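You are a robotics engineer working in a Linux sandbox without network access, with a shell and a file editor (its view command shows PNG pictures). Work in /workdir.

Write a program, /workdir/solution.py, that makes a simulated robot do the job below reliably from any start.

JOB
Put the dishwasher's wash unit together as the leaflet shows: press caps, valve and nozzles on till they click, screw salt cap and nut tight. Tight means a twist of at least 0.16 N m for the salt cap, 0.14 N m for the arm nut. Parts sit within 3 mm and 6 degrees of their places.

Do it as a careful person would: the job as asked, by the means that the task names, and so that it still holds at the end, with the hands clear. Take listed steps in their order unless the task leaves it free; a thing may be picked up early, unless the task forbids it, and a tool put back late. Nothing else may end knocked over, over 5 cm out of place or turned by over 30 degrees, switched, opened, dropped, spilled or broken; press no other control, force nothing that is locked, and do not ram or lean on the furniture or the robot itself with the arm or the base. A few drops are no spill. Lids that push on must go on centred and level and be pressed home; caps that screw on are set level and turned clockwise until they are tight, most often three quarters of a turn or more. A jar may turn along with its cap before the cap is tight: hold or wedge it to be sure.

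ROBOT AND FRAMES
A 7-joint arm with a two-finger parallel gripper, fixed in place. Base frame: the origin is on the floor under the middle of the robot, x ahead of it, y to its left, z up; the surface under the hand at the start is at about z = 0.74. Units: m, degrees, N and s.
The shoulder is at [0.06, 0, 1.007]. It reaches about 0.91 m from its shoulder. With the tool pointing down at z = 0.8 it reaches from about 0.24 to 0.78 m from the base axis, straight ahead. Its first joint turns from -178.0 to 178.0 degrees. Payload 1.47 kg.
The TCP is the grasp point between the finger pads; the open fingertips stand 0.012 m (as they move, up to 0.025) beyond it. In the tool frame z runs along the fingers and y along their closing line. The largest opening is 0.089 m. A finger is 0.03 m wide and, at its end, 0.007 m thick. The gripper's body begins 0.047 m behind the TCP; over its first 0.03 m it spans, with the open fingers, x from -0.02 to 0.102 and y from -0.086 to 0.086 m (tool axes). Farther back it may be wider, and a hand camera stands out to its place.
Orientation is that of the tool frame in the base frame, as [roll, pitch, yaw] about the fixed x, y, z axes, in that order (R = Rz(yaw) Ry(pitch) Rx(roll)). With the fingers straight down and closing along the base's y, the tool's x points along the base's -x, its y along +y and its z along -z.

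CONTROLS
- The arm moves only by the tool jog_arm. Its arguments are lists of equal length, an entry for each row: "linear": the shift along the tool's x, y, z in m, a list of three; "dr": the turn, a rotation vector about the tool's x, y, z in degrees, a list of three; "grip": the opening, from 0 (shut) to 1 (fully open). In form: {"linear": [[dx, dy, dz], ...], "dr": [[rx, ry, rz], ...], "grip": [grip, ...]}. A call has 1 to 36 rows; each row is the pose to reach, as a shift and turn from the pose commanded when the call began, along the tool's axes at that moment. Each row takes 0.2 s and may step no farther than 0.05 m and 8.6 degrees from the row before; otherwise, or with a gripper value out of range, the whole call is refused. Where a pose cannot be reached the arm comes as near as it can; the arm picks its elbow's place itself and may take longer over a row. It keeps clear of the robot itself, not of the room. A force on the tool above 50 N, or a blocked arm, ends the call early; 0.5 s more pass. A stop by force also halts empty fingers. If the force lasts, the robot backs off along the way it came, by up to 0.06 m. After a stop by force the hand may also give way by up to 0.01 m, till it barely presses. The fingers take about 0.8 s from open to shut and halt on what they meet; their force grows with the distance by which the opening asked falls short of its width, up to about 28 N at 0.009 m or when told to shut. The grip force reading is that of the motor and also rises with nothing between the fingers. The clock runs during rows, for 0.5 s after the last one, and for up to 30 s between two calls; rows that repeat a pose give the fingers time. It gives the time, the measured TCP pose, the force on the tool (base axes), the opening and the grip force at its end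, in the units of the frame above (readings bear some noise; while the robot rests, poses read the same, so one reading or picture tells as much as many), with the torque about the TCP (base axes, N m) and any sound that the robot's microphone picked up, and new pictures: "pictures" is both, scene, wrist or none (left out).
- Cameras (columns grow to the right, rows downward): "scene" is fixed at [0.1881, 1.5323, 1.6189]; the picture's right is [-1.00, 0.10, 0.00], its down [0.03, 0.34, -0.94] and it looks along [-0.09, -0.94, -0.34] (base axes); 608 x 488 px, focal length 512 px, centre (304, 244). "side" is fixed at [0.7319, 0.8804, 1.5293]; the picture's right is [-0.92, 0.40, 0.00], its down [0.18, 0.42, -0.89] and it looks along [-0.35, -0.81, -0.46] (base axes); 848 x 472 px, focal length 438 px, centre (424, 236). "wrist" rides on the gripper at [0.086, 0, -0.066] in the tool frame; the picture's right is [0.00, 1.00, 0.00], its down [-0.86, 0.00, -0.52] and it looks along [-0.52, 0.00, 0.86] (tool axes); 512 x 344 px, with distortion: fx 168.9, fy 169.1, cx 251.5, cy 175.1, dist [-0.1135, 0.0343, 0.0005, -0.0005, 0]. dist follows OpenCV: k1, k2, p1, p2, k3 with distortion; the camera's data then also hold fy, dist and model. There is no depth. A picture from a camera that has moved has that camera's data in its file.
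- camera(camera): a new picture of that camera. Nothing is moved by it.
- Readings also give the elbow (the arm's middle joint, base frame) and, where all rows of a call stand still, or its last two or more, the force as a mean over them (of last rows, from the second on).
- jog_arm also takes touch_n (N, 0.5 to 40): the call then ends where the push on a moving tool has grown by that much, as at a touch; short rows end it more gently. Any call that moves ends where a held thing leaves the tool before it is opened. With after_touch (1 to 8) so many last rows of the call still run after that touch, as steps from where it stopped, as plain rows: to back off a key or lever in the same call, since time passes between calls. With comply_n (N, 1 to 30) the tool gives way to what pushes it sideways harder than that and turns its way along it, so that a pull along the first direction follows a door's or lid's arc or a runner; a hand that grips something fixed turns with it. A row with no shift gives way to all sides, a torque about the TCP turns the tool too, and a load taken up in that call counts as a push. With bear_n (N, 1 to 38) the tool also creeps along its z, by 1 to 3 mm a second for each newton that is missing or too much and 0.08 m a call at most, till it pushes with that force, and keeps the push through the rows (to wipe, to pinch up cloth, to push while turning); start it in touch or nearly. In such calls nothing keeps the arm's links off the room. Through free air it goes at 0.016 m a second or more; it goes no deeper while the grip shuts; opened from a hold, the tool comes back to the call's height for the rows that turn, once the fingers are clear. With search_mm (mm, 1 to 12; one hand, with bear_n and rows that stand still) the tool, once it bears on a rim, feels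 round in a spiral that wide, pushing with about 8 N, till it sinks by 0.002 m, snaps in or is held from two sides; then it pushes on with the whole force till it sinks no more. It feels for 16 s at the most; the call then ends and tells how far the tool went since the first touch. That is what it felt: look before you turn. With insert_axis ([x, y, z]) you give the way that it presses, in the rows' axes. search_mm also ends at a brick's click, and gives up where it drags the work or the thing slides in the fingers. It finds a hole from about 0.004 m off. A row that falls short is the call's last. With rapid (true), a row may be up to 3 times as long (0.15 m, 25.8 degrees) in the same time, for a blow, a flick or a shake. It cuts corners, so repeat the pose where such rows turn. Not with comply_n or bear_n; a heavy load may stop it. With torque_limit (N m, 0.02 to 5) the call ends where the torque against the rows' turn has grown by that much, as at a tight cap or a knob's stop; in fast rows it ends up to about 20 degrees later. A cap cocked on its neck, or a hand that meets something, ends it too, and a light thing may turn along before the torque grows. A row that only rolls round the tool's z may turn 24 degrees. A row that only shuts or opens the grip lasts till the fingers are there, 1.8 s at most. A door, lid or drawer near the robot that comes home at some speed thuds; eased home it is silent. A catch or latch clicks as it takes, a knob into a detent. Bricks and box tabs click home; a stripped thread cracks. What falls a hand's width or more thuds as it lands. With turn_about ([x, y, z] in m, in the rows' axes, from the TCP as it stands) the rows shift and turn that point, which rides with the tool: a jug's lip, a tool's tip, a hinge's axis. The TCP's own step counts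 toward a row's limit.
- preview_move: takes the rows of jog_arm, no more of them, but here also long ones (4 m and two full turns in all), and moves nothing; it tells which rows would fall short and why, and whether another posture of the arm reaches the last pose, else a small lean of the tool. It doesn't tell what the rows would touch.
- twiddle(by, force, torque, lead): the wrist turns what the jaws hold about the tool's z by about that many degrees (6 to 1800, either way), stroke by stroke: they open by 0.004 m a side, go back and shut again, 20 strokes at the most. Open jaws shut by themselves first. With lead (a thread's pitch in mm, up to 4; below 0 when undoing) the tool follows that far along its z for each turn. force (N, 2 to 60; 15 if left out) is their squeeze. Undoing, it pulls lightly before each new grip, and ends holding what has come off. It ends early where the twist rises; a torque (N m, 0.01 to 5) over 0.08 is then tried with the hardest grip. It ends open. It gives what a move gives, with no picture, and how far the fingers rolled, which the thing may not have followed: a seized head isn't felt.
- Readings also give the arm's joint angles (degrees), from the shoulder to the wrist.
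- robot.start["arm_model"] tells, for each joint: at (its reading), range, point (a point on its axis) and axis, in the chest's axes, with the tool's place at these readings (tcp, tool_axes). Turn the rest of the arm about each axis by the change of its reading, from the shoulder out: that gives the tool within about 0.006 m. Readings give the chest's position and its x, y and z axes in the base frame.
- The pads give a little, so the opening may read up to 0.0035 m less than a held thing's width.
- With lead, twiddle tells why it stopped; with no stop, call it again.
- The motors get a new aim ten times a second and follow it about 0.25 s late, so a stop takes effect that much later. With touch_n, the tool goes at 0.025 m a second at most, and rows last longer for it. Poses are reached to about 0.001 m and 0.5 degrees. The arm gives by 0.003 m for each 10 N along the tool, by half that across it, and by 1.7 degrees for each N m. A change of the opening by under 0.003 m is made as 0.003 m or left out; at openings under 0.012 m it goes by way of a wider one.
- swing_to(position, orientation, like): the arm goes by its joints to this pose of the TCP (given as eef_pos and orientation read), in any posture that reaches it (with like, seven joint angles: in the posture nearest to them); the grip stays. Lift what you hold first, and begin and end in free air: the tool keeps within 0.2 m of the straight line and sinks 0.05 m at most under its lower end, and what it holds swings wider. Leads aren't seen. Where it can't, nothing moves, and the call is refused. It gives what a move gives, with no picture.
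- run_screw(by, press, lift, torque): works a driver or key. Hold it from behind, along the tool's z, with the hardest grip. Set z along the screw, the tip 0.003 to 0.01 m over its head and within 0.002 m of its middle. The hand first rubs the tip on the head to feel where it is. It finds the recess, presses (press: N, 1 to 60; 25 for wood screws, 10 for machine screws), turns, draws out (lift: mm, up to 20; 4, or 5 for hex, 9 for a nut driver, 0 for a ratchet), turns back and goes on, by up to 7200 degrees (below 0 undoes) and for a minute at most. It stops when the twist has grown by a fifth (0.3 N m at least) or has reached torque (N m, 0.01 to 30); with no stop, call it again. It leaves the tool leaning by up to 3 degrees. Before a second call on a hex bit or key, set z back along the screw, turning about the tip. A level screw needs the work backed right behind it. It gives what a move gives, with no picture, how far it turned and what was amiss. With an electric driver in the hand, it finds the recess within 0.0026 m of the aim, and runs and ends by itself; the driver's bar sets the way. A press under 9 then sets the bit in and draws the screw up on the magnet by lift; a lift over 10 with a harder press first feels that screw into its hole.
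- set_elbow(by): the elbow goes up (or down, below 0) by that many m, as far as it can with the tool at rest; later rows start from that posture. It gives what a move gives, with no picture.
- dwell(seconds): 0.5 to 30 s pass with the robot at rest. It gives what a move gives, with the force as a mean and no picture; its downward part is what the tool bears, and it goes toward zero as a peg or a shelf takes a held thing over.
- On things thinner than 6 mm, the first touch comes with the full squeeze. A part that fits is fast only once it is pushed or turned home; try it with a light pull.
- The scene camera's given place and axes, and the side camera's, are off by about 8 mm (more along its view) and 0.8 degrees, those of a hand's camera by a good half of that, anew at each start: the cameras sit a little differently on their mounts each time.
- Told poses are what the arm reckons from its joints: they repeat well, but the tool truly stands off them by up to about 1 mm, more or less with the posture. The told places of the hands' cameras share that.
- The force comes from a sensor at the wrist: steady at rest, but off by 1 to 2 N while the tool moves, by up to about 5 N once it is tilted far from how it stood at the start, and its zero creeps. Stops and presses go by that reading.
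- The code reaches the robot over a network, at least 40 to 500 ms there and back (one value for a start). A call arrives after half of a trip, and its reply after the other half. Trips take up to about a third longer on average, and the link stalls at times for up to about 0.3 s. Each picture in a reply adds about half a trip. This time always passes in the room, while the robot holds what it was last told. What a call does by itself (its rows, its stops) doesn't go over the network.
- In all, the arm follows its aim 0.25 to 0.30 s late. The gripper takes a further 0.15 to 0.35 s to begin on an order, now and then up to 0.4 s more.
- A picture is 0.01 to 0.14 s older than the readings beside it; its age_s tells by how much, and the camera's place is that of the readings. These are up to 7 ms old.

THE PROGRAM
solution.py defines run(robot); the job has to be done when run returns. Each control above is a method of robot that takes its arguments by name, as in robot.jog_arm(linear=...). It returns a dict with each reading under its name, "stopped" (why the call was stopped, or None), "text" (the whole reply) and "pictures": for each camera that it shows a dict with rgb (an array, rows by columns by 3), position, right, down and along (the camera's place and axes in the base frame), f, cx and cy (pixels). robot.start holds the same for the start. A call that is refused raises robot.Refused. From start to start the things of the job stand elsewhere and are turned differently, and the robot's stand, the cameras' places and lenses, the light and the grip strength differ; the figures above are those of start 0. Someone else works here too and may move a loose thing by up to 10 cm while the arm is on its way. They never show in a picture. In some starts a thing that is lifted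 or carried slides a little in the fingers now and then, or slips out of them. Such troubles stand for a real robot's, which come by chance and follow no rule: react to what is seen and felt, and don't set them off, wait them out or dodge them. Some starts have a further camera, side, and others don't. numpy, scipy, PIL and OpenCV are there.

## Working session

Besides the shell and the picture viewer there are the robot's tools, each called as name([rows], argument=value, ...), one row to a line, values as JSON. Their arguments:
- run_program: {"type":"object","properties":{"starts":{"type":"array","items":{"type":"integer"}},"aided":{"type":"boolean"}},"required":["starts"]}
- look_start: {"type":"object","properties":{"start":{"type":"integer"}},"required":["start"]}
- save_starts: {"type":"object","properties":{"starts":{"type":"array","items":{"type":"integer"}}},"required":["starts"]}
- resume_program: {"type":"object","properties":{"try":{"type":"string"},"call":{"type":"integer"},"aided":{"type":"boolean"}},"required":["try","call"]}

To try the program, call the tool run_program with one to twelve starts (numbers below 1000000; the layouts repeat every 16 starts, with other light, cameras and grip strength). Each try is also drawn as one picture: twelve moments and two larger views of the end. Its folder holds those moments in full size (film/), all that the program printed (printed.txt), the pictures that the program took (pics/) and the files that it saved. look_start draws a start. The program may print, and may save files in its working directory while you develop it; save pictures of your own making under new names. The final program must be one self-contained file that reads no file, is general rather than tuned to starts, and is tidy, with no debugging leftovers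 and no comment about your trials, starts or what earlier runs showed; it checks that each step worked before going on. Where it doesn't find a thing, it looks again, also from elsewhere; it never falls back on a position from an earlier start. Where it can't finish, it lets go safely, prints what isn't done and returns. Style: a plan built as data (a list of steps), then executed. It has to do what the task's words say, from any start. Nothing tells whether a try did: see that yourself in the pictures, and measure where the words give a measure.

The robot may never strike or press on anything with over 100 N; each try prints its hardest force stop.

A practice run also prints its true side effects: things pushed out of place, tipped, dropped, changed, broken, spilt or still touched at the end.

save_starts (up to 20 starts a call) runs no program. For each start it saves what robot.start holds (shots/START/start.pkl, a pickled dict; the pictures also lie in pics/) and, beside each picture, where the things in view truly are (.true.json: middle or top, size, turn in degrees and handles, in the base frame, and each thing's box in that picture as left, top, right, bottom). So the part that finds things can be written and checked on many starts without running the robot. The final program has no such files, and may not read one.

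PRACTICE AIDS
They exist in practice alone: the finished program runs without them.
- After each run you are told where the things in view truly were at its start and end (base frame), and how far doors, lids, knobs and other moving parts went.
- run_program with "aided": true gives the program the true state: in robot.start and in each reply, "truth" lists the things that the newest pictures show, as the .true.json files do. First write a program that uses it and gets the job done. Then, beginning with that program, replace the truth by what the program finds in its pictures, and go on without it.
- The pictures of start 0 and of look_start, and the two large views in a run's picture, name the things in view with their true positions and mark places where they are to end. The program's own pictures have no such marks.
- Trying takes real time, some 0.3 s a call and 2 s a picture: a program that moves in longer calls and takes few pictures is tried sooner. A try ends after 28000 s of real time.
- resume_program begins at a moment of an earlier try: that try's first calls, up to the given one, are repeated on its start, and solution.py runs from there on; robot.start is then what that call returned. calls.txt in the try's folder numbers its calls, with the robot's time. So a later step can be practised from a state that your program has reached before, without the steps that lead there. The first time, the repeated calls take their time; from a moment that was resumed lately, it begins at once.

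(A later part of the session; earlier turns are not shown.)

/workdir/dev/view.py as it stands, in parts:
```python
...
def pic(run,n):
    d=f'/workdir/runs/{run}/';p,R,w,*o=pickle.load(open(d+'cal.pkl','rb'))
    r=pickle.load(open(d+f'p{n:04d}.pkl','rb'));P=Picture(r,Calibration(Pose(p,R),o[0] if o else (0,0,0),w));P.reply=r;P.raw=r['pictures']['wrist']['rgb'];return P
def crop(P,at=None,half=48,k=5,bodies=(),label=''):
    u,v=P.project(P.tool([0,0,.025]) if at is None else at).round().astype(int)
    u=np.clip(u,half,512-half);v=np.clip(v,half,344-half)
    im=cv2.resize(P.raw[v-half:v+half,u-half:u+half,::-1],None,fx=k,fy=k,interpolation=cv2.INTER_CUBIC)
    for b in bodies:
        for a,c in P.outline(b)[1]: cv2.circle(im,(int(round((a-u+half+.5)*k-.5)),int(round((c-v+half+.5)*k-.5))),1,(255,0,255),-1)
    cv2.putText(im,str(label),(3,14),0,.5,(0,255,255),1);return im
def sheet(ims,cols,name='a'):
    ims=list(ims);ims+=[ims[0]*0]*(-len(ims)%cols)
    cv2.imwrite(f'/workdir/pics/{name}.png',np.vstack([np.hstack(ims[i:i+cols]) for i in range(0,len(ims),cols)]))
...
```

run_program(starts=[34,35,36,37,38,39,40,41,42,43,44,79])

```text
start 34: the program ran to its end; ended at 1551 s after 873 calls; force stops 0; side effects: none; picture: runs/015_start34/film.png
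truly, at the start (base frame, m): wash unit base middle [0.446, 0.346, 0.8], turned -121.0 degrees; fine filter middle [0.123, 0.557, 0.76], turned -32.0 degrees; coarse filter middle [0.195, 0.512, 0.767], turned -32.0 degrees; sump sieve middle [0.251, 0.713, 0.755], turned -32.0 degrees; drain rotor middle [0.17, 0.64, 0.756], turned -32.0 degrees; float middle [0.298, 0.547, 0.754], turned -32.0 degrees; salt strainer middle [0.738, 0.229, 0.757], turned -86.0 degrees; feed tower middle [0.693, 0.191, 0.765], turned -45.0 degrees; bearing ring middle [0.728, 0.144, 0.749], turned -131.0 degrees; bare spray arm middle [0.622, 0.219, 0.755], turned 45.0 degrees; drain cover middle [0.237, 0.597, 0.759], turned -32.0 degrees; check valve middle [0.259, 0.482, 0.757], turned -32.0 degrees; float cap middle [0.336, 0.623, 0.751], turned -32.0 degrees; salt cap middle [0.803, 0.18, 0.759], turned -45.0 degrees; arm nut middle [0.707, 0.085, 0.753], turned -45.0 degrees; nozzle middle [0.658, 0.142, 0.753], turned -45.0 degrees
truly, at the end (base frame, m): wash unit base middle [0.446, 0.346, 0.8], turned -121.0 degrees; fine filter middle [0.118, 0.55, 0.76], turned -35.0 degrees; coarse filter middle [0.19, 0.513, 0.767], turned -32.0 degrees; sump sieve middle [0.341, 0.464, 0.758], turned 26.0 degrees; drain rotor middle [0.175, 0.641, 0.756], turned -33.0 degrees; float middle [0.459, 0.318, 0.79], turned -105.0 degrees; salt strainer middle [0.749, 0.228, 0.757], turned -84.0 degrees; feed tower middle [0.697, 0.193, 0.765], turned -45.0 degrees; bearing ring middle [0.728, 0.144, 0.749], turned -131.0 degrees; bare spray arm middle [0.622, 0.219, 0.755], turned 45.0 degrees; drain cover middle [0.41, 0.543, 0.768], turned -130.0 degrees; check valve middle [0.251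, 0.499, 0.757], turned -31.0 degrees; float cap middle [0.326, 0.617, 0.751], turned -32.0 degrees; salt cap middle [0.572, 0.204, 0.771], turned -32.0 degrees; arm nut middle [0.707, 0.085, 0.753], turned -45.0 degrees; nozzle middle [0.658, 0.142, 0.753], turned -45.0 degrees
Could not lay the salt strainer: the base was not found.
Could not lay the float: the base was not found.
Could not lay the drain rotor: the base was not found.
Could not screw the salt cap: the base was not found.
Could not press the float cap: the base was not found.
Could not press the drain cover: the base was not found.
Could not lay the fine filter: the base was not found.
Could not press the check valve: the base was not found.
Could not lay the sump sieve: the base was not found.
Could not lay the coarse filter: the base was not found.
Not done: lay the salt strainer; lay the float; lay the drain rotor; screw the salt cap; press the float cap; press the drain cover; lay the fine filter; press the check valve; lay the sump sieve; lay the coarse filter.

start 35: the program ran to its end; ended at 1458 s after 922 calls; force stops 0; side effects: none; picture: runs/015_start35/film.png
truly, at the start (base frame, m): wash unit base middle [0.396, 0.393, 0.8], turned 116.0 degrees; fine filter middle [0.078, 0.622, 0.76], turned -45.0 degrees; coarse filter middle [0.138, 0.562, 0.767], turned -45.0 degrees; sump sieve middle [0.237, 0.746, 0.755], turned -45.0 degrees; drain rotor middle [0.141, 0.693, 0.756], turned -45.0 degrees; float middle [0.246, 0.574, 0.754], turned -45.0 degrees; salt strainer middle [0.786, 0.352, 0.753], turned 111.0 degrees; feed tower middle [0.658, 0.226, 0.765], turned -45.0 degrees; bearing ring middle [0.711, 0.166, 0.749], turned -45.0 degrees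; bare spray arm middle [0.587, 0.255, 0.755], turned 45.0 degrees; drain cover middle [0.198, 0.636, 0.759], turned -45.0 degrees; check valve middle [0.194, 0.52, 0.757], turned -45.0 degrees; float cap middle [0.301, 0.64, 0.751], turned -45.0 degrees; salt cap middle [0.767, 0.216, 0.759], turned -45.0 degrees; arm nut middle [0.672, 0.12, 0.753], turned -45.0 degrees; nozzle middle [0.626, 0.191, 0.753], turned 123.0 degrees
truly, at the end (base frame, m): wash unit base middle [0.396, 0.393, 0.8], turned 116.0 degrees; fine filter middle [0.121, 0.636, 0.76], turned -49.0 degrees; coarse filter middle [0.357, 0.481, 0.834], turned -72.0 degrees; sump sieve middle [0.453, 0.206, 0.76], turned -92.0 degrees; drain rotor middle [0.147, 0.734, 0.756], turned -26.0 degrees; float middle [0.233, 0.579, 0.754], turned -43.0 degrees; salt strainer middle [0.684, 0.277, 0.757], turned 77.0 degrees; feed tower middle [0.666, 0.227, 0.765], turned -45.0 degrees; bearing ring middle [0.715, 0.167, 0.749], turned -45.0 degrees; bare spray arm middle [0.591, 0.256, 0.755], turned 45.0 degrees; drain cover middle [0.363, 0.469, 0.795], turned -95.0 degrees; check valve middle [0.32, 0.412, 0.793], turned -142.0 degrees; float cap middle [0.29, 0.637, 0.751], turned -44.0 degrees; salt cap middle [0.57, 0.227, 0.775], turned -33.0 degrees; arm nut middle [0.674, 0.121, 0.753], turned -45.0 degrees; nozzle middle [0.636, 0.192, 0.753], turned 122.0 degrees
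Could not lay the salt strainer: the base was not found.
Could not lay the float: the base was not found.
Could not lay the drain rotor: the base was not found.
Could not screw the salt cap: the base was not found.
Could not press the float cap: the base was not found.
Could not press the drain cover: the base was not found.
Could not lay the fine filter: the base was not found.
Could not press the check valve: the base was not found.
Could not lay the sump sieve: the base was not found.
Could not lay the coarse filter: the base was not found.
Not done: lay the salt strainer; lay the float; lay the drain rotor; screw the salt cap; press the float cap; press the drain cover; lay the fine filter; press the check valve; lay the sump sieve; lay the coarse filter.

start 36: the program ran to its end; ended at 1395 s after 892 calls; force stops 0; side effects: none; picture: runs/015_start36/film.png
truly, at the start (base frame, m): wash unit base middle [0.43, 0.289, 0.8], turned -123.0 degrees; fine filter middle [0.094, 0.478, 0.76], turned -28.0 degrees; coarse filter middle [0.17, 0.438, 0.767], turned -28.0 degrees; sump sieve middle [0.21, 0.643, 0.755], turned -28.0 degrees; drain rotor middle [0.134, 0.564, 0.756], turned -28.0 degrees; float middle [0.269, 0.481, 0.754], turned -28.0 degrees; salt strainer middle [0.782, 0.215, 0.753], turned 61.0 degrees; feed tower middle [0.724, 0.119, 0.765], turned 41.0 degrees; bearing ring middle [0.612, -0.029, 0.749], turned -144.0 degrees; bare spray arm middle [0.587, 0.113, 0.755], turned 45.0 degrees; drain cover middle [0.205, 0.527, 0.759], turned -28.0 degrees; check valve middle [0.236, 0.414, 0.757], turned -28.0 degrees; float cap middle [0.302, 0.56, 0.751], turned -28.0 degrees; salt cap middle [0.767, 0.074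, 0.759], turned -45.0 degrees; arm nut middle [0.672, -0.021, 0.753], turned -45.0 degrees; nozzle middle [0.578, 0.01, 0.753], turned 56.0 degrees
truly, at the end (base frame, m): wash unit base middle [0.43, 0.289, 0.8], turned -123.0 degrees; fine filter middle [0.281, 0.458, 0.774], turned -48.0 degrees; coarse filter middle [0.164, 0.439, 0.767], turned -28.0 degrees; sump sieve middle [0.335, 0.405, 0.751], turned 64.0 degrees; drain rotor middle [0.138, 0.52, 0.756], turned -15.0 degrees; float middle [0.255, 0.483, 0.754], turned -41.0 degrees; salt strainer middle [0.57, 0.184, 0.758], turned 54.0 degrees; feed tower middle [0.724, 0.12, 0.765], turned 41.0 degrees; bearing ring middle [0.612, -0.029, 0.749], turned -144.0 degrees; bare spray arm middle [0.587, 0.113, 0.755], turned 45.0 degrees; drain cover middle [0.215, 0.526, 0.759], turned -26.0 degrees; check valve middle [0.227, 0.43, 0.757], turned -11.0 degrees; float cap middle [0.301, 0.571, 0.751], turned -28.0 degrees; salt cap middle [0.604, 0.137, 0.775], turned -41.0 degrees; arm nut middle [0.672, -0.021, 0.753], turned -45.0 degrees; nozzle middle [0.579, 0.01, 0.753], turned 56.0 degrees
Could not lay the salt strainer: the base was not found.
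Could not lay the float: the base was not found.
Could not lay the drain rotor: the base was not found.
Could not screw the salt cap: the base was not found.
Could not press the float cap: the base was not found.
Could not press the drain cover: the base was not found.
Could not lay the fine filter: the base was not found.
Could not press the check valve: the base was not found.
Could not lay the sump sieve: the base was not found.
Could not lay the coarse filter: the base was not found.
Not done: lay the salt strainer; lay the float; lay the drain rotor; screw the salt cap; press the float cap; press the drain cover; lay the fine filter; press the check valve; lay the sump sieve; lay the coarse filter.

start 37: the program ran to its end; ended at 1385 s after 858 calls; force stops 0; side effects: none; picture: runs/015_start37/film.png
truly, at the start (base frame, m): wash unit base middle [0.419, 0.288, 0.8], turned 139.0 degrees; fine filter middle [0.081, 0.487, 0.76], turned -41.0 degrees; coarse filter middle [0.145, 0.431, 0.767], turned -41.0 degrees; sump sieve middle [0.231, 0.621, 0.755], turned -41.0 degrees; drain rotor middle [0.14, 0.562, 0.756], turned -41.0 degrees; float middle [0.252, 0.45, 0.754], turned -41.0 degrees; salt strainer middle [0.789, 0.22, 0.753], turned -31.0 degrees; feed tower middle [0.648, 0.259, 0.761], turned 27.0 degrees; bearing ring middle [0.54, 0.154, 0.745], turned 41.0 degrees; bare spray arm middle [0.587, 0.113, 0.755], turned 45.0 degrees; drain cover middle [0.2, 0.509, 0.759], turned -41.0 degrees; check valve middle [0.205, 0.392, 0.757], turned -41.0 degrees; float cap middle [0.302, 0.52, 0.751], turned -41.0 degrees; salt cap middle [0.712, 0.12, 0.759], turned -155.0 degrees; arm nut middle [0.655, -0.017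, 0.753], turned 160.0 degrees; nozzle middle [0.641, 0.035, 0.753], turned -23.0 degrees
truly, at the end (base frame, m): wash unit base middle [0.419, 0.288, 0.8], turned 139.0 degrees; fine filter middle [0.123, 0.504, 0.76], turned -46.0 degrees; coarse filter middle [0.42, 0.366, 0.803], turned -130.0 degrees; sump sieve middle [0.23, 0.597, 0.755], turned -41.0 degrees; drain rotor middle [0.463, 0.194, 0.792], turned -118.0 degrees; float middle [0.315, 0.369, 0.79], turned 0.0 degrees; salt strainer middle [0.527, 0.212, 0.793], turned -33.0 degrees; feed tower middle [0.648, 0.259, 0.761], turned 27.0 degrees; bearing ring middle [0.54, 0.154, 0.745], turned 41.0 degrees; bare spray arm middle [0.608, 0.136, 0.755], turned 45.0 degrees; drain cover middle [0.202, 0.511, 0.759], turned -42.0 degrees; check valve middle [0.188, 0.396, 0.757], turned -3.0 degrees; float cap middle [0.293, 0.517, 0.751], turned -39.0 degrees; salt cap middle [0.707, 0.107, 0.759], turned -156.0 degrees; arm nut middle [0.655, -0.017, 0.753], turned 160.0 degrees; nozzle middle [0.641, 0.035, 0.753], turned -23.0 degrees
Could not lay the salt strainer: the base was not found.
Could not lay the float: the base was not found.
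Could not lay the drain rotor: the base was not found.
Could not screw the salt cap: the base was not found.
Could not press the float cap: the base was not found.
Could not press the drain cover: the base was not found.
Could not lay the fine filter: the base was not found.
Could not press the check valve: the base was not found.
Could not lay the sump sieve: the base was not found.
Could not lay the coarse filter: the base was not found.
Not done: lay the salt strainer; lay the float; lay the drain rotor; screw the salt cap; press the float cap; press the drain cover; lay the fine filter; press the check valve; lay the sump sieve; lay the coarse filter.

start 38: the program ran to its end; ended at 1492 s after 888 calls; force stops 0; side effects: none; picture: runs/015_start38/film.png
truly, at the start (base frame, m): wash unit base middle [0.433, 0.425, 0.8], turned -159.0 degrees; fine filter middle [0.088, 0.617, 0.76], turned -38.0 degrees; coarse filter middle [0.156, 0.566, 0.767], turned -38.0 degrees; sump sieve middle [0.23, 0.761, 0.755], turned -38.0 degrees; drain rotor middle [0.143, 0.696, 0.756], turned -38.0 degrees; float middle [0.262, 0.591, 0.754], turned -38.0 degrees; salt strainer middle [0.714, 0.283, 0.757], turned -112.0 degrees; feed tower middle [0.658, 0.226, 0.765], turned -45.0 degrees; bare spray arm middle [0.587, 0.255, 0.755], turned 45.0 degrees; drain cover middle [0.206, 0.647, 0.759], turned -38.0 degrees; check valve middle [0.217, 0.531, 0.757], turned -38.0 degrees; float cap middle [0.307, 0.664, 0.751], turned -38.0 degrees; salt cap middle [0.817, 0.332, 0.755], turned -101.0 degrees; arm nut middle [0.672, 0.12, 0.753], turned -45.0 degrees; parts tray middle [0.205, 0.654, 0.746], turned -38.0 degrees
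truly, at the end (base frame, m): wash unit base middle [0.433, 0.425, 0.8], turned -159.0 degrees; fine filter middle [0.088, 0.618, 0.76], turned -35.0 degrees; coarse filter middle [0.367, 0.554, 0.763], turned -68.0 degrees; sump sieve middle [0.484, 0.244, 0.761], turned -62.0 degrees; drain rotor middle [0.28, 0.645, 0.756], turned -47.0 degrees; float middle [0.401, 0.422, 0.79], turned -119.0 degrees; salt strainer middle [0.404, 0.358, 0.796], turned -77.0 degrees; feed tower middle [0.653, 0.223, 0.765], turned -45.0 degrees; bearing ring middle [0.711, 0.166, 0.749], turned -45.0 degrees; bare spray arm middle [0.586, 0.256, 0.755], turned 46.0 degrees; drain cover middle [0.213, 0.649, 0.759], turned -39.0 degrees; check valve middle [0.248, 0.596, 0.757], turned -93.0 degrees; float cap middle [0.307, 0.664, 0.751], turned -38.0 degrees; salt cap middle [0.679, 0.278, 0.759], turned -100.0 degrees; arm nut middle [0.672, 0.12, 0.753], turned -45.0 degrees; nozzle middle [0.613, 0.206, 0.753], turned 60.0 degrees
Could not lay the salt strainer: the base was not found.
Could not lay the float: the base was not found.
Could not lay the drain rotor: the base was not found.
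Could not screw the salt cap: the base was not found.
Could not press the float cap: the base was not found.
Could not press the drain cover: the base was not found.
Could not lay the fine filter: the base was not found.
Could not press the check valve: the base was not found.
Could not lay the sump sieve: the base was not found.
Could not lay the coarse filter: the base was not found.
Not done: lay the salt strainer; lay the float; lay the drain rotor; screw the salt cap; press the float cap; press the drain cover; lay the fine filter; press the check valve; lay the sump sieve; lay the coarse filter.

start 39: the program ran to its end; ended at 1652 s after 914 calls; force stops 0; side effects: none; picture: runs/015_start39/film.png
truly, at the start (base frame, m): wash unit base middle [0.481, 0.409, 0.8], turned -108.0 degrees; fine filter middle [0.117, 0.578, 0.76], turned -41.0 degrees; coarse filter middle [0.181, 0.522, 0.767], turned -41.0 degrees; sump sieve middle [0.267, 0.712, 0.755], turned -41.0 degrees; drain rotor middle [0.175, 0.653, 0.756], turned -41.0 degrees; float middle [0.288, 0.542, 0.754], turned -41.0 degrees; salt strainer middle [0.852, 0.295, 0.753], turned 78.0 degrees; feed tower middle [0.754, 0.243, 0.765], turned 136.0 degrees; bearing ring middle [0.717, 0.142, 0.749], turned -44.0 degrees; bare spray arm middle [0.622, 0.219, 0.755], turned 45.0 degrees; drain cover middle [0.236, 0.6, 0.759], turned -41.0 degrees; check valve middle [0.24, 0.484, 0.757], turned -41.0 degrees; float cap middle [0.338, 0.611, 0.751], turned -41.0 degrees; salt cap middle [0.803, 0.18, 0.759], turned -45.0 degrees; arm nut middle [0.707, 0.085, 0.753], turned -45.0 degrees; nozzle middle [0.615, 0.132, 0.753], turned -101.0 degrees
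truly, at the end (base frame, m): wash unit base middle [0.481, 0.409, 0.8], turned -108.0 degrees; fine filter middle [0.432, 0.52, 0.809], turned -69.0 degrees; coarse filter middle [0.181, 0.522, 0.767], turned -41.0 degrees; sump sieve middle [0.595, 0.284, 0.761], turned -69.0 degrees; drain rotor middle [0.181, 0.654, 0.756], turned -42.0 degrees; float middle [0.291, 0.544, 0.754], turned -31.0 degrees; salt strainer middle [0.556, 0.25, 0.753], turned 83.0 degrees; feed tower middle [0.694, 0.196, 0.765], turned 137.0 degrees; bearing ring middle [0.717, 0.142, 0.749], turned -44.0 degrees; bare spray arm middle [0.622, 0.219, 0.755], turned 45.0 degrees; drain cover middle [0.242, 0.602, 0.759], turned -42.0 degrees; check valve middle [0.235, 0.502, 0.757], turned -40.0 degrees; salt cap middle [0.57, 0.202, 0.771], turned -32.0 degrees; arm nut middle [0.707, 0.085, 0.753], turned -45.0 degrees; nozzle middle [0.615, 0.132, 0.753], turned -101.0 degrees; nozzle middle [0.645, 0.086, 0.753], turned -45.0 degrees
Could not lay the salt strainer: the base was not found.
Could not lay the float: the base was not found.
Could not lay the drain rotor: the base was not found.
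Could not screw the salt cap: the base was not found.
Could not press the float cap: the base was not found.
Could not press the drain cover: the base was not found.
Could not lay the fine filter: the base was not found.
Could not press the check valve: the base was not found.
Could not lay the sump sieve: the base was not found.

start 40: the program ran to its end; ended at 1504 s after 887 calls; force stops 0; side effects: none; picture: runs/015_start40/film.png
truly, at the start (base frame, m): wash unit base middle [0.398, 0.301, 0.8], turned 44.0 degrees; fine filter middle [0.129, 0.502, 0.76], turned -41.0 degrees; coarse filter middle [0.194, 0.447, 0.767], turned -41.0 degrees; sump sieve middle [0.278, 0.638, 0.755], turned -41.0 degrees; drain rotor middle [0.187, 0.577, 0.756], turned -41.0 degrees; float middle [0.301, 0.467, 0.754], turned -41.0 degrees; salt strainer middle [0.753, 0.166, 0.757], turned -45.0 degrees; feed tower middle [0.82, 0.206, 0.761], turned -115.0 degrees; bearing ring middle [0.705, 0.089, 0.749], turned 0.0 degrees; bare spray arm middle [0.622, 0.149, 0.755], turned 45.0 degrees; drain cover middle [0.248, 0.525, 0.759], turned -41.0 degrees; check valve middle [0.254, 0.409, 0.757], turned -41.0 degrees; float cap middle [0.35, 0.537, 0.751], turned -41.0 degrees; salt cap middle [0.803, 0.11, 0.759], turned -45.0 degrees; arm nut middle [0.707, 0.014, 0.753], turned -45.0 degrees; nozzle middle [0.644, 0.069, 0.753], turned 8.0 degrees
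truly, at the end (base frame, m): wash unit base middle [0.398, 0.301, 0.8], turned 44.0 degrees; fine filter middle [0.129, 0.502, 0.76], turned -41.0 degrees; coarse filter middle [0.194, 0.447, 0.767], turned -41.0 degrees; sump sieve middle [0.278, 0.638, 0.755], turned -41.0 degrees; drain rotor middle [0.187, 0.577, 0.756], turned -41.0 degrees; float middle [0.301, 0.467, 0.754], turned -41.0 degrees; salt strainer middle [0.769, 0.131, 0.757], turned -50.0 degrees; feed tower middle [0.405, 0.294, 0.801], turned -90.0 degrees; bare spray arm middle [0.405, 0.294, 0.843], turned -137.0 degrees; drain cover middle [0.248, 0.525, 0.759], turned -41.0 degrees; check valve middle [0.254, 0.409, 0.757], turned -41.0 degrees; float cap middle [0.35, 0.537, 0.751], turned -41.0 degrees; salt cap middle [0.791, 0.076, 0.759], turned -56.0 degrees; arm nut middle [0.405, 0.294, 0.858], turned 113.0 degrees; nozzle middle [0.483, 0.368, 0.857], turned 128.0 degrees; nozzle middle [0.557, 0.182, 0.749], turned 136.0 degrees
Could not press the blue nozzle: the fingers met something beside the blue nozzle.
Could not press the blue nozzle: the fingers met something beside the blue nozzle.
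Not done: press the blue nozzle; press the blue nozzle.

start 41: the program ran to its end; ended at 328 s after 190 calls; force stops 0; side effects: none; picture: runs/015_start41/film.png
truly, at the start (base frame, m): wash unit base middle [0.467, 0.497, 0.8], turned 47.0 degrees; fine filter middle [0.025, 0.662, 0.76], turned -36.0 degrees; coarse filter middle [0.095, 0.612, 0.767], turned -36.0 degrees; sump sieve middle [0.162, 0.81, 0.755], turned -36.0 degrees; drain rotor middle [0.077, 0.742, 0.756], turned -36.0 degrees; float middle [0.199, 0.642, 0.754], turned -36.0 degrees; salt strainer middle [0.697, 0.303, 0.757], turned 20.0 degrees; feed tower middle [0.58, 0.405, 0.761], turned 56.0 degrees; bearing ring middle [0.675, 0.202, 0.749], turned -45.0 degrees; bare spray arm middle [0.551, 0.29, 0.755], turned 45.0 degrees; drain cover middle [0.142, 0.695, 0.759], turned -36.0 degrees; check valve middle [0.157, 0.58, 0.757], turned -36.0 degrees; salt cap middle [0.629, 0.262, 0.759], turned -102.0 degrees; arm nut middle [0.636, 0.156, 0.753], turned -45.0 degrees; nozzle middle [0.565, 0.18, 0.753], turned 41.0 degrees; nozzle middle [0.612, 0.188, 0.753], turned 46.0 degrees
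truly, at the end (base frame, m): wash unit base middle [0.467, 0.497, 0.8], turned 47.0 degrees; fine filter middle [0.025, 0.662, 0.76], turned -36.0 degrees; coarse filter middle [0.095, 0.612, 0.767], turned -36.0 degrees; sump sieve middle [0.162, 0.81, 0.755], turned -36.0 degrees; drain rotor middle [0.077, 0.742, 0.756], turned -36.0 degrees; float middle [0.199, 0.642, 0.754], turned -36.0 degrees; salt strainer middle [0.705, 0.307, 0.757], turned 19.0 degrees; feed tower middle [0.474, 0.49, 0.801], turned 68.0 degrees; bare spray arm middle [0.551, 0.29, 0.755], turned 45.0 degrees; drain cover middle [0.142, 0.695, 0.759], turned -36.0 degrees; check valve middle [0.157, 0.58, 0.757], turned -36.0 degrees; float cap middle [0.242, 0.716, 0.751], turned -36.0 degrees; salt cap middle [0.629, 0.264, 0.759], turned -102.0 degrees; arm nut middle [0.636, 0.156, 0.753], turned -45.0 degrees; nozzle middle [0.565, 0.18, 0.753], turned 41.0 degrees; nozzle middle [0.612, 0.188, 0.753], turned 46.0 degrees
Could not lay the bearing ring: the fingers met something over the bearing ring.
Not done: lay the bearing ring; lay the spray arm; screw the arm nut; press the blue nozzle; press the blue nozzle; press the blue nozzle; press the blue nozzle; press the orange nozzle; press the orange nozzle; align the spray arm; inspect the wash unit.

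start 42: the program ran to its end; ended at 433 s after 280 calls; force stops 0; side effects: none; picture: runs/015_start42/film.png
truly, at the start (base frame, m): wash unit base middle [0.455, 0.397, 0.8], turned 30.0 degrees; fine filter middle [0.07, 0.542, 0.76], turned -36.0 degrees; coarse filter middle [0.138, 0.492, 0.767], turned -36.0 degrees; sump sieve middle [0.208, 0.688, 0.755], turned -36.0 degrees; drain rotor middle [0.122, 0.622, 0.756], turned -36.0 degrees; float middle [0.243, 0.52, 0.754], turned -36.0 degrees; salt strainer middle [0.681, 0.206, 0.757], turned -126.0 degrees; feed tower middle [0.658, 0.156, 0.765], turned -45.0 degrees; bearing ring middle [0.711, 0.096, 0.749], turned -45.0 degrees; bare spray arm middle [0.587, 0.184, 0.755], turned 45.0 degrees; drain cover middle [0.186, 0.574, 0.759], turned -36.0 degrees; check valve middle [0.201, 0.458, 0.757], turned -36.0 degrees; float cap middle [0.287, 0.593, 0.751], turned -36.0 degrees; salt cap middle [0.75, 0.146, 0.759], turned 62.0 degrees; arm nut middle [0.672, 0.05, 0.753], turned -45.0 degrees; nozzle middle [0.612, 0.139, 0.753], turned -176.0 degrees
truly, at the end (base frame, m): wash unit base middle [0.455, 0.397, 0.8], turned 30.0 degrees; fine filter middle [0.07, 0.542, 0.76], turned -36.0 degrees; coarse filter middle [0.138, 0.492, 0.767], turned -36.0 degrees; sump sieve middle [0.213, 0.695, 0.755], turned -36.0 degrees; drain rotor middle [0.119, 0.625, 0.756], turned -38.0 degrees; float middle [0.243, 0.52, 0.754], turned -36.0 degrees; salt strainer middle [0.681, 0.206, 0.757], turned -126.0 degrees; feed tower middle [0.699, 0.053, 0.758], turned 35.0 degrees; bearing ring middle [0.714, 0.096, 0.749], turned -43.0 degrees; bare spray arm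 middle [0.587, 0.184, 0.755], turned 45.0 degrees; drain cover middle [0.146, 0.589, 0.759], turned -51.0 degrees; check valve middle [0.201, 0.458, 0.757], turned -36.0 degrees; float cap middle [0.287, 0.593, 0.751], turned -36.0 degrees; salt cap middle [0.75, 0.146, 0.759], turned 62.0 degrees; arm nut middle [0.671, 0.042, 0.753], turned -67.0 degrees; nozzle middle [0.612, 0.139, 0.753], turned -176.0 degrees
Could not lay the feed tower: the feed tower does not stay in its place.
Not done: lay the feed tower; lay the bearing ring; lay the spray arm; screw the arm nut; press the blue nozzle; press the blue nozzle; press the blue nozzle; press the blue nozzle; press the orange nozzle; press the orange nozzle; align the spray arm; inspect the wash unit.

start 43: the program ran to its end; ended at 414 s after 278 calls; force stops 0; side effects: none; picture: runs/015_start43/film.png
truly, at the start (base frame, m): wash unit base middle [0.422, 0.444, 0.8], turned 38.0 degrees; fine filter middle [0.102, 0.611, 0.76], turned -47.0 degrees; coarse filter middle [0.161, 0.549, 0.767], turned -47.0 degrees; sump sieve middle [0.266, 0.729, 0.755], turned -47.0 degrees; drain rotor middle [0.168, 0.679, 0.756], turned -47.0 degrees; float middle [0.269, 0.557, 0.754], turned -47.0 degrees; salt strainer middle [0.78, 0.347, 0.753], turned -132.0 degrees; feed tower middle [0.677, 0.26, 0.765], turned -141.0 degrees; bearing ring middle [0.711, 0.166, 0.749], turned -45.0 degrees; bare spray arm middle [0.587, 0.255, 0.755], turned 45.0 degrees; drain cover middle [0.223, 0.621, 0.759], turned -47.0 degrees; check valve middle [0.216, 0.504, 0.757], turned -47.0 degrees; float cap middle [0.326, 0.621, 0.751], turned -47.0 degrees; salt cap middle [0.767, 0.216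, 0.759], turned -45.0 degrees; arm nut middle [0.672, 0.12, 0.753], turned -45.0 degrees; nozzle middle [0.598, 0.12, 0.753], turned 112.0 degrees
truly, at the end (base frame, m): wash unit base middle [0.422, 0.444, 0.8], turned 38.0 degrees; fine filter middle [0.102, 0.611, 0.76], turned -47.0 degrees; coarse filter middle [0.161, 0.549, 0.767], turned -47.0 degrees; sump sieve middle [0.268, 0.727, 0.755], turned -47.0 degrees; drain rotor middle [0.168, 0.679, 0.756], turned -47.0 degrees; float middle [0.269, 0.557, 0.754], turned -47.0 degrees; salt strainer middle [0.78, 0.347, 0.753], turned -132.0 degrees; feed tower middle [0.629, 0.346, 0.765], turned -130.0 degrees; bearing ring middle [0.711, 0.166, 0.749], turned -45.0 degrees; bare spray arm middle [0.587, 0.254, 0.755], turned 45.0 degrees; drain cover middle [0.223, 0.621, 0.759], turned -47.0 degrees; check valve middle [0.216, 0.504, 0.757], turned -47.0 degrees; float cap middle [0.326, 0.621, 0.751], turned -47.0 degrees; salt cap middle [0.767, 0.216, 0.759], turned -45.0 degrees; arm nut middle [0.672, 0.12, 0.753], turned -45.0 degrees; nozzle middle [0.598, 0.12, 0.753], turned 112.0 degrees
Could not lay the feed tower: the fingers did not close on the feed tower.
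Not done: lay the feed tower; lay the bearing ring; lay the spray arm; screw the arm nut; press the blue nozzle; press the blue nozzle; press the blue nozzle; press the blue nozzle; press the orange nozzle; press the orange nozzle; align the spray arm; inspect the wash unit.

start 44: the program ran to its end; ended at 1651 s after 702 calls; force stops 0; side effects: wu nozzle5 is still touched; picture: runs/015_start44/film.png
truly, at the start (base frame, m): wash unit base middle [0.453, 0.303, 0.8], turned -116.0 degrees; fine filter middle [0.059, 0.48, 0.76], turned -37.0 degrees; coarse filter middle [0.126, 0.429, 0.767], turned -37.0 degrees; sump sieve middle [0.2, 0.624, 0.755], turned -37.0 degrees; drain rotor middle [0.113, 0.559, 0.756], turned -37.0 degrees; float middle [0.232, 0.455, 0.754], turned -37.0 degrees; salt strainer middle [0.707, 0.161, 0.757], turned -159.0 degrees; feed tower middle [0.743, 0.073, 0.765], turned -160.0 degrees; bearing ring middle [0.702, 0.025, 0.749], turned -46.0 degrees; bare spray arm middle [0.58, 0.116, 0.755], turned 44.0 degrees; drain cover middle [0.176, 0.51, 0.759], turned -37.0 degrees; check valve middle [0.188, 0.394, 0.757], turned -37.0 degrees; float cap middle [0.277, 0.527, 0.751], turned -37.0 degrees; salt cap middle [0.838, 0.165, 0.755], turned 167.0 degrees; arm nut middle [0.628, 0.082, 0.753], turned 116.0 degrees; nozzle middle [0.613, 0.038, 0.753], turned -46.0 degrees
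truly, at the end (base frame, m): wash unit base middle [0.453, 0.303, 0.8], turned -116.0 degrees; fine filter middle [0.059, 0.48, 0.76], turned -37.0 degrees; coarse filter middle [0.126, 0.429, 0.767], turned -37.0 degrees; sump sieve middle [0.2, 0.624, 0.755], turned -37.0 degrees; drain rotor middle [0.113, 0.559, 0.756], turned -37.0 degrees; float middle [0.232, 0.455, 0.754], turned -37.0 degrees; salt strainer middle [0.707, 0.162, 0.757], turned -159.0 degrees; feed tower middle [0.444, 0.307, 0.801], turned -125.0 degrees; bare spray arm middle [0.444, 0.308, 0.844], turned 65.0 degrees; drain cover middle [0.176, 0.51, 0.759], turned -37.0 degrees; check valve middle [0.188, 0.394, 0.757], turned -37.0 degrees; float cap middle [0.277, 0.527, 0.751], turned -37.0 degrees; salt cap middle [0.838, 0.165, 0.755], turned 167.0 degrees; arm nut middle [0.444, 0.308, 0.858], turned 17.0 degrees; nozzle middle [0.489, 0.404, 0.863], turned -59.0 degrees; nozzle middle [0.462, 0.347, 0.859], turned -5.0 degrees

start 79: the program ran to its end; ended at 1114 s after 571 calls; force stops 0; side effects: none; picture: runs/015_start79/film.png
truly, at the start (base frame, m): wash unit base middle [0.402, 0.34, 0.8], turned -159.0 degrees; fine filter middle [0.043, 0.514, 0.76], turned -33.0 degrees; coarse filter middle [0.114, 0.468, 0.767], turned -33.0 degrees; sump sieve middle [0.173, 0.668, 0.755], turned -33.0 degrees; drain rotor middle [0.091, 0.596, 0.756], turned -33.0 degrees; float middle [0.217, 0.502, 0.754], turned -33.0 degrees; salt strainer middle [0.783, 0.174, 0.753], turned 36.0 degrees; feed tower middle [0.654, 0.18, 0.765], turned 48.0 degrees; bearing ring middle [0.675, 0.06, 0.749], turned -45.0 degrees; bare spray arm middle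 [0.552, 0.149, 0.755], turned 45.0 degrees; drain cover middle [0.158, 0.553, 0.759], turned -33.0 degrees; check valve middle [0.178, 0.438, 0.757], turned -33.0 degrees; float cap middle [0.257, 0.577, 0.751], turned -33.0 degrees; salt cap middle [0.711, 0.109, 0.759], turned -21.0 degrees; arm nut middle [0.636, 0.014, 0.753], turned -45.0 degrees; nozzle middle [0.61, 0.051, 0.753], turned -59.0 degrees
truly, at the end (base frame, m): wash unit base middle [0.402, 0.34, 0.8], turned -159.0 degrees; fine filter middle [0.043, 0.514, 0.76], turned -33.0 degrees; coarse filter middle [0.114, 0.468, 0.767], turned -33.0 degrees; sump sieve middle [0.173, 0.668, 0.755], turned -33.0 degrees; drain rotor middle [0.091, 0.596, 0.756], turned -33.0 degrees; float middle [0.217, 0.502, 0.754], turned -33.0 degrees; salt strainer middle [0.783, 0.174, 0.753], turned 36.0 degrees; feed tower middle [0.399, 0.349, 0.801], turned 78.0 degrees; bearing ring middle [0.399, 0.35, 0.827], turned 2.0 degrees; bare spray arm middle [0.399, 0.349, 0.843], turned 21.0 degrees; drain cover middle [0.158, 0.553, 0.759], turned -33.0 degrees; check valve middle [0.178, 0.438, 0.757], turned -33.0 degrees; float cap middle [0.257, 0.577, 0.751], turned -33.0 degrees; salt cap middle [0.711, 0.11, 0.759], turned -21.0 degrees; arm nut middle [0.398, 0.349, 0.858], turned -163.0 degrees; nozzle middle [0.298, 0.31, 0.857], turned -27.0 degrees
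Could not press the blue nozzle: a blue nozzle is stuck fast on its tray's rim.
Not done: press the blue nozzle.
```

```bash
cd /workdir; grep -m3 -A8 'TROUBLE' runs/015_start34/log.txt | cut -c1-200 | head -24; for s in 40 41 42 43 44 79; do echo "=== $s"; awk '/^=====/{h=$0} /TROUBLE|GIVEN|Traceback|CAPPED|examined|struck|missed|trial/{print NR": "substr(h,7,26)" |"substr($0,1,130)}' runs/015_start$s/log.txt; done
```

```text
   TROUBLE FORCED DROP salt strainer at [735.2  226.74 819.5 ] floor 744 
  #54 t133 jog_arm 1  p[730.8, 225.4, 860.0] F[0.6, 0.2, -0.1] Tz0.01 w10.1/0 j3,7 1,0
  #55 t135 jog_arm 5  p[722.8, 223.4, 904.8] F[0.1, 0.2, 0.3] Tz0.01 w10.1/0 j3,7 1,0
  #56 t138 jog_arm 7  p[634.6, 194.4, 1118.6] F[0.6, 0.0, 0.0] Tz0.01 w10.1/0 j3,7 1,0
  #57 t141 swing_t 0 {'position': [0.44, 0.13, 1.12], 'orientation': [180.0, 0.0, 18.69], 'like': [18.69, 0.0, 0.0, 100.0, 0.0, 80.0, 0.0]} p[439.1, 127.6, 1119.9] F[0.2, -0.2, 0.2] Tz0.01 w10.1/0 j3,
  #58 t144 jog_arm 11  p[389.4, 212.7, 899.0] F[0.3, -0.1, 0.4] Tz0.03 w10.1/0 j3,7 9,-5
  #59 picture
  #60 t146 jog_arm 7  p[501.7, 313.1, 899.0] F[0.4, 0.3, -0.2] Tz0.01 w10.1/0 j3,7 12,3
  #61 picture
--
   TROUBLE the base was not found 
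  #66 t154 jog_arm 1  p[295.5, 313.8, 898.3] F[0.0, 0.2, 0.2] Tz-0.01 w10.1/0 j3,7 19,-11
  #67 t156 jog_arm 5  p[295.4, 313.7, 943.9] F[0.3, 0.2, 0.2] Tz0.01 w10.1/0 j3,7 15,-9
  #68 t158 jog_arm 6  p[295.9, 313.9, 1119.5] F[0.6, -0.3, 0.0] Tz0.04 w10.1/0 j3,7 12,-8
  #69 t160 swing_t 0 {'position': [0.3, 0.32, 1.12], 'orientation': [180.0, 0.0, 53.07], 'like': [53.07, 0.0, 0.0, 100.0, 0.0, 80.0, 0.0]} p[300.7, 320.0, 1120.5] F[0.4, 0.2, 0.4] Tz0.01 w10.1/0 j3,7 
  #70 t163 jog_arm 12  p[390.9, 212.4, 898.1] F[0.4, 0.0, 0.2] Tz0.03 w10.1/0 j3,7 -10,5
  #71 picture
  #72 t165 jog_arm 7  p[501.6, 313.3, 899.2] F[0.3, 0.1, 0.2] Tz0.01 w10.1/0 j3,7 -10,-2
  #73 picture
--
   TROUBLE the base was not found 
  #78 t173 jog_arm 1  p[296.0, 314.5, 898.3] F[0.2, 0.3, 0.2] Tz0.00 w10.1/0 j3,7 -3,1
  #79 t175 jog_arm 5  p[295.5, 314.2, 943.1] F[0.3, 0.2, 0.2] Tz0.01 w10.1/0 j3,7 -2,1
  #80 t177 jog_arm 6  p[294.5, 314.0, 1119.2] F[0.2, 0.0, 0.3] Tz0.01 w10.1/0 j3,7 -2,1
=== 40
143: lay the spray arm (0, 0) |   TROUBLE FORCED DROP spray arm at [593.91 178.44 872.2 ] floor 744 
210: screw the arm nut (0, 0) |   TROUBLE FORCED DROP arm nut at [636.43 130.16 872.1 ] floor 744 
240: screw the arm nut (0, 0) |   struck blue nozzle
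245: screw the arm nut (0, 0) |   examined 0 111 0.92
268: screw the arm nut (0, 0) |   TROUBLE the arm nut has slid in the fingers 
280: screw the arm nut (0, 0) |   struck blue nozzle
281: screw the arm nut (0, 0) |   struck blue nozzle
282: screw the arm nut (0, 0) |   struck blue nozzle
283: screw the arm nut (0, 0) |   struck orange nozzle
284: screw the arm nut (0, 0) |   struck orange nozzle
414: press the blue nozzle (-45 |   examined 0 -45 1.0
429: press the blue nozzle (-45 |   TROUBLE FORCED DROP blue nozzle at [436.5  257.01 885.2 ] floor 780 
462: press the blue nozzle (-45 |   examined 90 -132 1.0
471: press the blue nozzle (-45 |   examined 90 -131 0.88
501: press the blue nozzle (-45 |   examined 0 35 1.0
579: press the blue nozzle (45, |   examined 0 25 1.0
639: press the blue nozzle (-77 |   TROUBLE the fingers met something beside the blue nozzle 
676: press the blue nozzle (-77 |   TROUBLE the fingers met something beside the blue nozzle 
713: press the blue nozzle (-77 |   TROUBLE the fingers met something beside the blue nozzle 
750: press the blue nozzle (-77 |   TROUBLE the fingers met something beside the blue nozzle 
787: press the blue nozzle (-77 |   TROUBLE the fingers met something beside the blue nozzle 
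824: press the blue nozzle (-77 |   TROUBLE the fingers met something beside the blue nozzle 
825: press the blue nozzle (-77 |   GIVEN UP
839: press the blue nozzle (77, |   TROUBLE the fingers met something beside the blue nozzle 
876: press the blue nozzle (77, |   TROUBLE the fingers met something beside the blue nozzle 
913: press the blue nozzle (77, |   TROUBLE the fingers met something beside the blue nozzle 
950: press the blue nozzle (77, |   TROUBLE the fingers met something beside the blue nozzle 
987: press the blue nozzle (77, |   TROUBLE the fingers met something beside the blue nozzle 
1024: press the blue nozzle (77, |   TROUBLE the fingers met something beside the blue nozzle 
1025: press the blue nozzle (77, |   GIVEN UP
1033: press the orange nozzle (- |   examined 0 -175 0.96
1048: press the orange nozzle (- |   TROUBLE FORCED DROP orange nozzle at [390.13 211.85 866.5 ] floor 780 
1081: press the orange nozzle (- |   examined 0 100 0.96
1163: press the orange nozzle (1 |   examined 90 -142 1.0
1172: press the orange nozzle (1 |   examined 90 -142 0.88
1202: press the orange nozzle (1 |   examined 90 4 0.82
1211: press the orange nozzle (1 |   examined 90 6 0.82
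1241: press the orange nozzle (1 |   examined 0 172 0.94
=== 41
95: lay the bearing ring (0, 0 |   TROUBLE FORCED DROP bearing ring at [613.64 330.58 871.8 ] floor 744 
124: lay the bearing ring (0, 0 |   examined 0 100 0.85
130: lay the bearing ring (0, 0 |   TROUBLE the fingers met something over the bearing ring 
160: lay the bearing ring (0, 0 |   TROUBLE the fingers met something over the bearing ring 
190: lay the bearing ring (0, 0 |   TROUBLE the fingers met something over the bearing ring 
220: lay the bearing ring (0, 0 |   TROUBLE the fingers met something over the bearing ring 
250: lay the bearing ring (0, 0 |   TROUBLE the fingers met something over the bearing ring 
251: lay the bearing ring (0, 0 |   GIVEN UP
=== 42
72: lay the feed tower (0, 0) |   TROUBLE FORCED DROP feed tower at [641.39 188.19 872.1 ] floor 744 
117: lay the feed tower (0, 0) |   examined 90 144 0.92
126: lay the feed tower (0, 0) |   examined 90 144 0.64
136: lay the feed tower (0, 0) |   TROUBLE the fingers did not close on the feed tower 
192: lay the feed tower (0, 0) |   TROUBLE the feed tower does not stay in its place 
250: lay the feed tower (0, 0) |   TROUBLE the fingers did not close on the feed tower 
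308: lay the feed tower (0, 0) |   TROUBLE the fingers did not close on the feed tower 
364: lay the feed tower (0, 0) |   TROUBLE the feed tower does not stay in its place 
365: lay the feed tower (0, 0) |   GIVEN UP
=== 43
72: lay the feed tower (0, 0) |   TROUBLE FORCED DROP feed tower at [545.41 377.42 871.6 ] floor 740 
117: lay the feed tower (0, 0) |   examined 90 133 0.85
126: lay the feed tower (0, 0) |   examined 90 -35 0.57
150: lay the feed tower (0, 0) |   TROUBLE the feed tower does not stay in its place 
202: lay the feed tower (0, 0) |   TROUBLE the feed tower does not stay in its place 
258: lay the feed tower (0, 0) |   TROUBLE the feed tower does not stay in its place 
310: lay the feed tower (0, 0) |   TROUBLE the feed tower does not stay in its place 
364: lay the feed tower (0, 0) |   TROUBLE the fingers did not close on the feed tower 
365: lay the feed tower (0, 0) |   GIVEN UP
=== 44
128: lay the spray arm (0, 0) |   TROUBLE FORCED DROP spray arm at [579.47 115.27 872.1 ] floor 744 
203: screw the arm nut (0, 0) |   TROUBLE FORCED DROP arm nut at [560.78 196.65 871.8 ] floor 740 
236: screw the arm nut (0, 0) |   examined 180 129 0.82
245: screw the arm nut (0, 0) |   examined 180 85 0.76
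275: screw the arm nut (0, 0) |   examined 180 -143 0.73
284: screw the arm nut (0, 0) |   examined 180 131 0.72
314: screw the arm nut (0, 0) |   examined 90 -91 0.9
323: screw the arm nut (0, 0) |   examined 90 -91 0.86
353: screw the arm nut (0, 0) |   examined 0 140 0.94
453: press the blue nozzle (-45 |   TROUBLE FORCED DROP blue nozzle at [558.15 135.77 886.2 ] floor 744 
486: press the blue nozzle (-45 |   examined 90 84 0.95
495: press the blue nozzle (-45 |   examined 90 86 0.86
526: press the blue nozzle (-45 |   examined 0 81 0.98
806: press the orange nozzle (- |   TROUBLE FORCED DROP orange nozzle at [588.19 217.17 886.  ] floor 740 
839: press the orange nozzle (- |   examined 90 -145 1.0
848: press the orange nozzle (- |   examined 90 -145 0.87
902: press the orange nozzle (- |   examined 90 11 0.9
911: press the orange nozzle (- |   examined 90 11 0.83
941: press the orange nozzle (- |   examined 0 174 0.96
1053: press the orange nozzle (1 |   CAPPED
=== 79
95: lay the bearing ring (0, 0 |   TROUBLE FORCED DROP bearing ring at [674.19  59.32 871.9 ] floor 744 
124: lay the bearing ring (0, 0 |   examined 0 -21 0.96
198: screw the arm nut (0, 0) |   TROUBLE FORCED DROP arm nut at [608.02 102.29 872.1 ] floor 744 
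231: screw the arm nut (0, 0) |   examined 0 -134 0.85
448: press the blue nozzle (-77 |   TROUBLE FORCED DROP blue nozzle at [584.    75.75 866.4 ] floor 744 
481: press the blue nozzle (-77 |   examined 90 -39 0.88
490: press the blue nozzle (-77 |   examined 90 -39 0.77
520: press the blue nozzle (-77 |   examined 0 92 1.0
586: press the blue nozzle (77, |   trial lift [-0.19 -0.18 -2.24]
589: press the blue nozzle (77, |   TROUBLE a blue nozzle is stuck fast on its tray's rim 
590: press the blue nozzle (77, |   GIVEN UP
610: press the orange nozzle (- |   TROUBLE FORCED DROP orange nozzle at [518.3  360.87 866.3 ] floor 780 
690: press the orange nozzle (1 |   examined 90 121 0.98
699: press the orange nozzle (1 |   examined 90 121 0.86
729: press the orange nozzle (1 |   examined 90 27 0.74
738: press the orange nozzle (1 |   examined 90 26 0.76
768: press the orange nozzle (1 |   examined 0 -146 1.0
```

```bash
cd /workdir && sed -n 104,150p runs/015_start42/log.txt | cut -c1-190 | grep -v jog_arm; echo; sed -n 104,150p runs/015_start43/log.txt | cut -c1-190| grep -v jog_arm; echo; sed -n 116,131p runs/015_start41/log.txt | cut -c1-230; echo; sed -n 625,640p runs/015_start40/log.txt | cut -c1-230
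```

```text
  #79 picture
  #81 picture
  #83 picture
  #85 picture
  #87 picture
   record feed tower [223.04 671.65 759.  ] 0.6 lean 90 {'feed tower': np.float64(0.6)}
  #89 picture
   examined 90 144 0.92
  #91 picture
  #93 picture
  #95 picture
  #97 picture
   examined 90 144 0.64
  #99 picture
   nadir [ 0.47  0.68 -1.55] 0.92 0.85
  #102 picture
   hover [-0.98  0.85 -0.99] 0.71
   TROUBLE the fingers did not close on the feed tower 
  #108 t198 swing_t 0 {'position': [0.15, 0.39, 1.12], 'orientation': [180.0, 0.0, 77.44], 'like': [77.44, 0.0, 0.0, 100.0, 0.0, 80.0, 0.0]} p[146.9, 390.0, 1119.8] F[0.0, 0.7, 0.0] Tz0.00 w
  #110 picture
  #112 picture
  #114 picture
  #116 picture
   base [-0.11  0.31 -0.04] 0.06 1.0 326
   base [-0.15 -0.26 -0.27] -0.03 1.0 228

  #79 picture
  #81 picture
  #83 picture
  #85 picture
  #87 picture
   record feed tower [272.09 711.53 759.  ] 0.7 lean 90 {'feed tower': np.float64(0.7)}
  #89 picture
   examined 90 133 0.85
  #91 picture
  #93 picture
  #95 picture
  #97 picture
   examined 90 -35 0.57
  #99 picture
   nadir [ 3.94 -2.1  -0.33] 0.71 0.61
  #101 picture
   nadir [ 0.56  0.12 -0.33] 0.73 0.63
  #104 picture
   hover [4.   4.42 0.01] 0.89
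  #106 picture
   nadir [-0.93 -1.23  0.56] 0.74 0.63
  #109 picture
   hover [3.05 4.21 0.25] 0.85
  #111 picture
   nadir [-3.54  3.38  0.1 ] 0.68 0.65
  #113 picture
   nadir [ 3.92 -2.02 -0.13] 0.68 0.59
   TROUBLE the feed tower does not stay in its place 

  #80 picture
  #81 t158 jog_arm 7  p[593.8, 404.3, 898.3] F[-0.3, 0.4, -0.6] Tz-0.04 w10.0/0 j3,7 2,1
  #82 picture
  #83 t160 jog_arm 7  p[466.5, 326.1, 897.6] F[-0.1, 0.5, -0.4] Tz-0.04 w10.0/0 j3,7 4,0
  #84 picture
   record bearing ring [712.75 275.96 744.  ] 0.77 lean 0 {'bearing ring': np.float64(0.77)}
  #85 t165 jog_arm 10  p[634.2, 242.9, 800.2] F[0.5, 0.1, 2.7] Tz0.00 w10.0/0 j3,7 -2,-1
  #86 picture
   examined 0 100 0.85
  #87 t168 jog_arm 4  p[633.5, 242.8, 800.1] F[1.2, 0.2, 4.5] Tz-0.02 w10.0/0 j3,7 -2,-1
  #88 picture
   nadir [ 0.18  0.04 -1.17] 0.85 0.85
  #89 t170 jog_arm 6  p[712.2, 275.7, 817.2] F[0.7, -0.1, 0.1] Tz-0.01 w34.8/0 j3,7 -2,-0
  #90 t172 jog_arm 9 {'touch_n': 6} p[714.1, 276.2, 794.5] F[0.1, -0.1, 1.2] Tz-0.01 w34.8/0 j3,7 -1,-1 stopped in row 8: the force on the tool changed by as much as was asked; the commanded pose now lies on the row's line, as far
   TROUBLE the fingers met something over the bearing ring 
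  #91 t173 jog_arm 1  p[714.1, 276.3, 794.5] F[0.0, -0.2, 1.4] Tz-0.01 w34.8/0 j3,7 -1,-1

  #409 t782 jog_arm 5  p[436.8, 324.3, 919.2] F[0.4, 0.7, 0.3] Tz0.00 w24.8/0 j3,7 -2,150
  #410 picture
   base [0.08 0.12 0.06] -0.01 1.0 273
   arm [ 0.26  0.36 -0.21] yaw 0.42 lean 0.8 0.75 184
   check [ 0.08  0.03 -0.  ] -0.0 0.8
===== press the blue nozzle (-77, 0)
  #411 t787 jog_arm 22  p[475.2, 152.1, 801.0] F[0.1, 0.5, 0.4] Tz0.00 w24.8/0 j3,7 -6,-2
  #412 picture
   nadir [ 0.42 -0.06 -0.28] 1.0 1.0
  #413 t790 jog_arm 11  p[557.1, 182.5, 820.1] F[-0.3, 0.3, 0.2] Tz-0.02 w24.8/0 j3,7 -15,54
  #414 t792 jog_arm 8 {'touch_n': 6} p[557.4, 182.3, 790.2] F[0.4, 0.9, 0.5] Tz0.00 w24.8/0 j3,7 -14,53
  #415 picture
   hover [-0.55  0.25 -0.43] 0.89
  #416 t794 jog_arm 6 {'touch_n': 4} p[558.0, 182.4, 776.6] F[0.3, 0.7, 1.1] Tz0.01 w24.8/0 j3,7 -14,53 stopped in row 6: the force on the tool changed by as much as was asked; the commanded pose now lies on the row's line, as far
   TROUBLE the fingers met something beside the blue nozzle 
  #417 t795 jog_arm 1  p[557.9, 182.4, 776.7] F[0.5, 0.6, 0.5] Tz0.01 w24.8/0 j3,7 -14,53
```

```bash
cd /workdir/dev && cat > t42.py <<'EOF'
from view import *
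import sys
ims=[]
for run,n,at in (('015_start42',89,(.223,.671,.759)),('015_start42',93,(.223,.671,.759)),('015_start43',89,(.272,.711,.759)),('015_start43',93,(.272,.711,.759)),('015_start41',86,(.712,.276,.75)),('015_start41',84,(.712,.276,.75)),('015_start40',412,(.557,.182,.755)),('015_start40',415,(.557,.182,.755))):
    P=pic(run,n);ims.append(crop(P,np.array(at),half=64,k=3,label=f'{run[4:]} {n}'))
sheet(ims,4)
EOF
python3 t42.py
```

```text
(no output)
```

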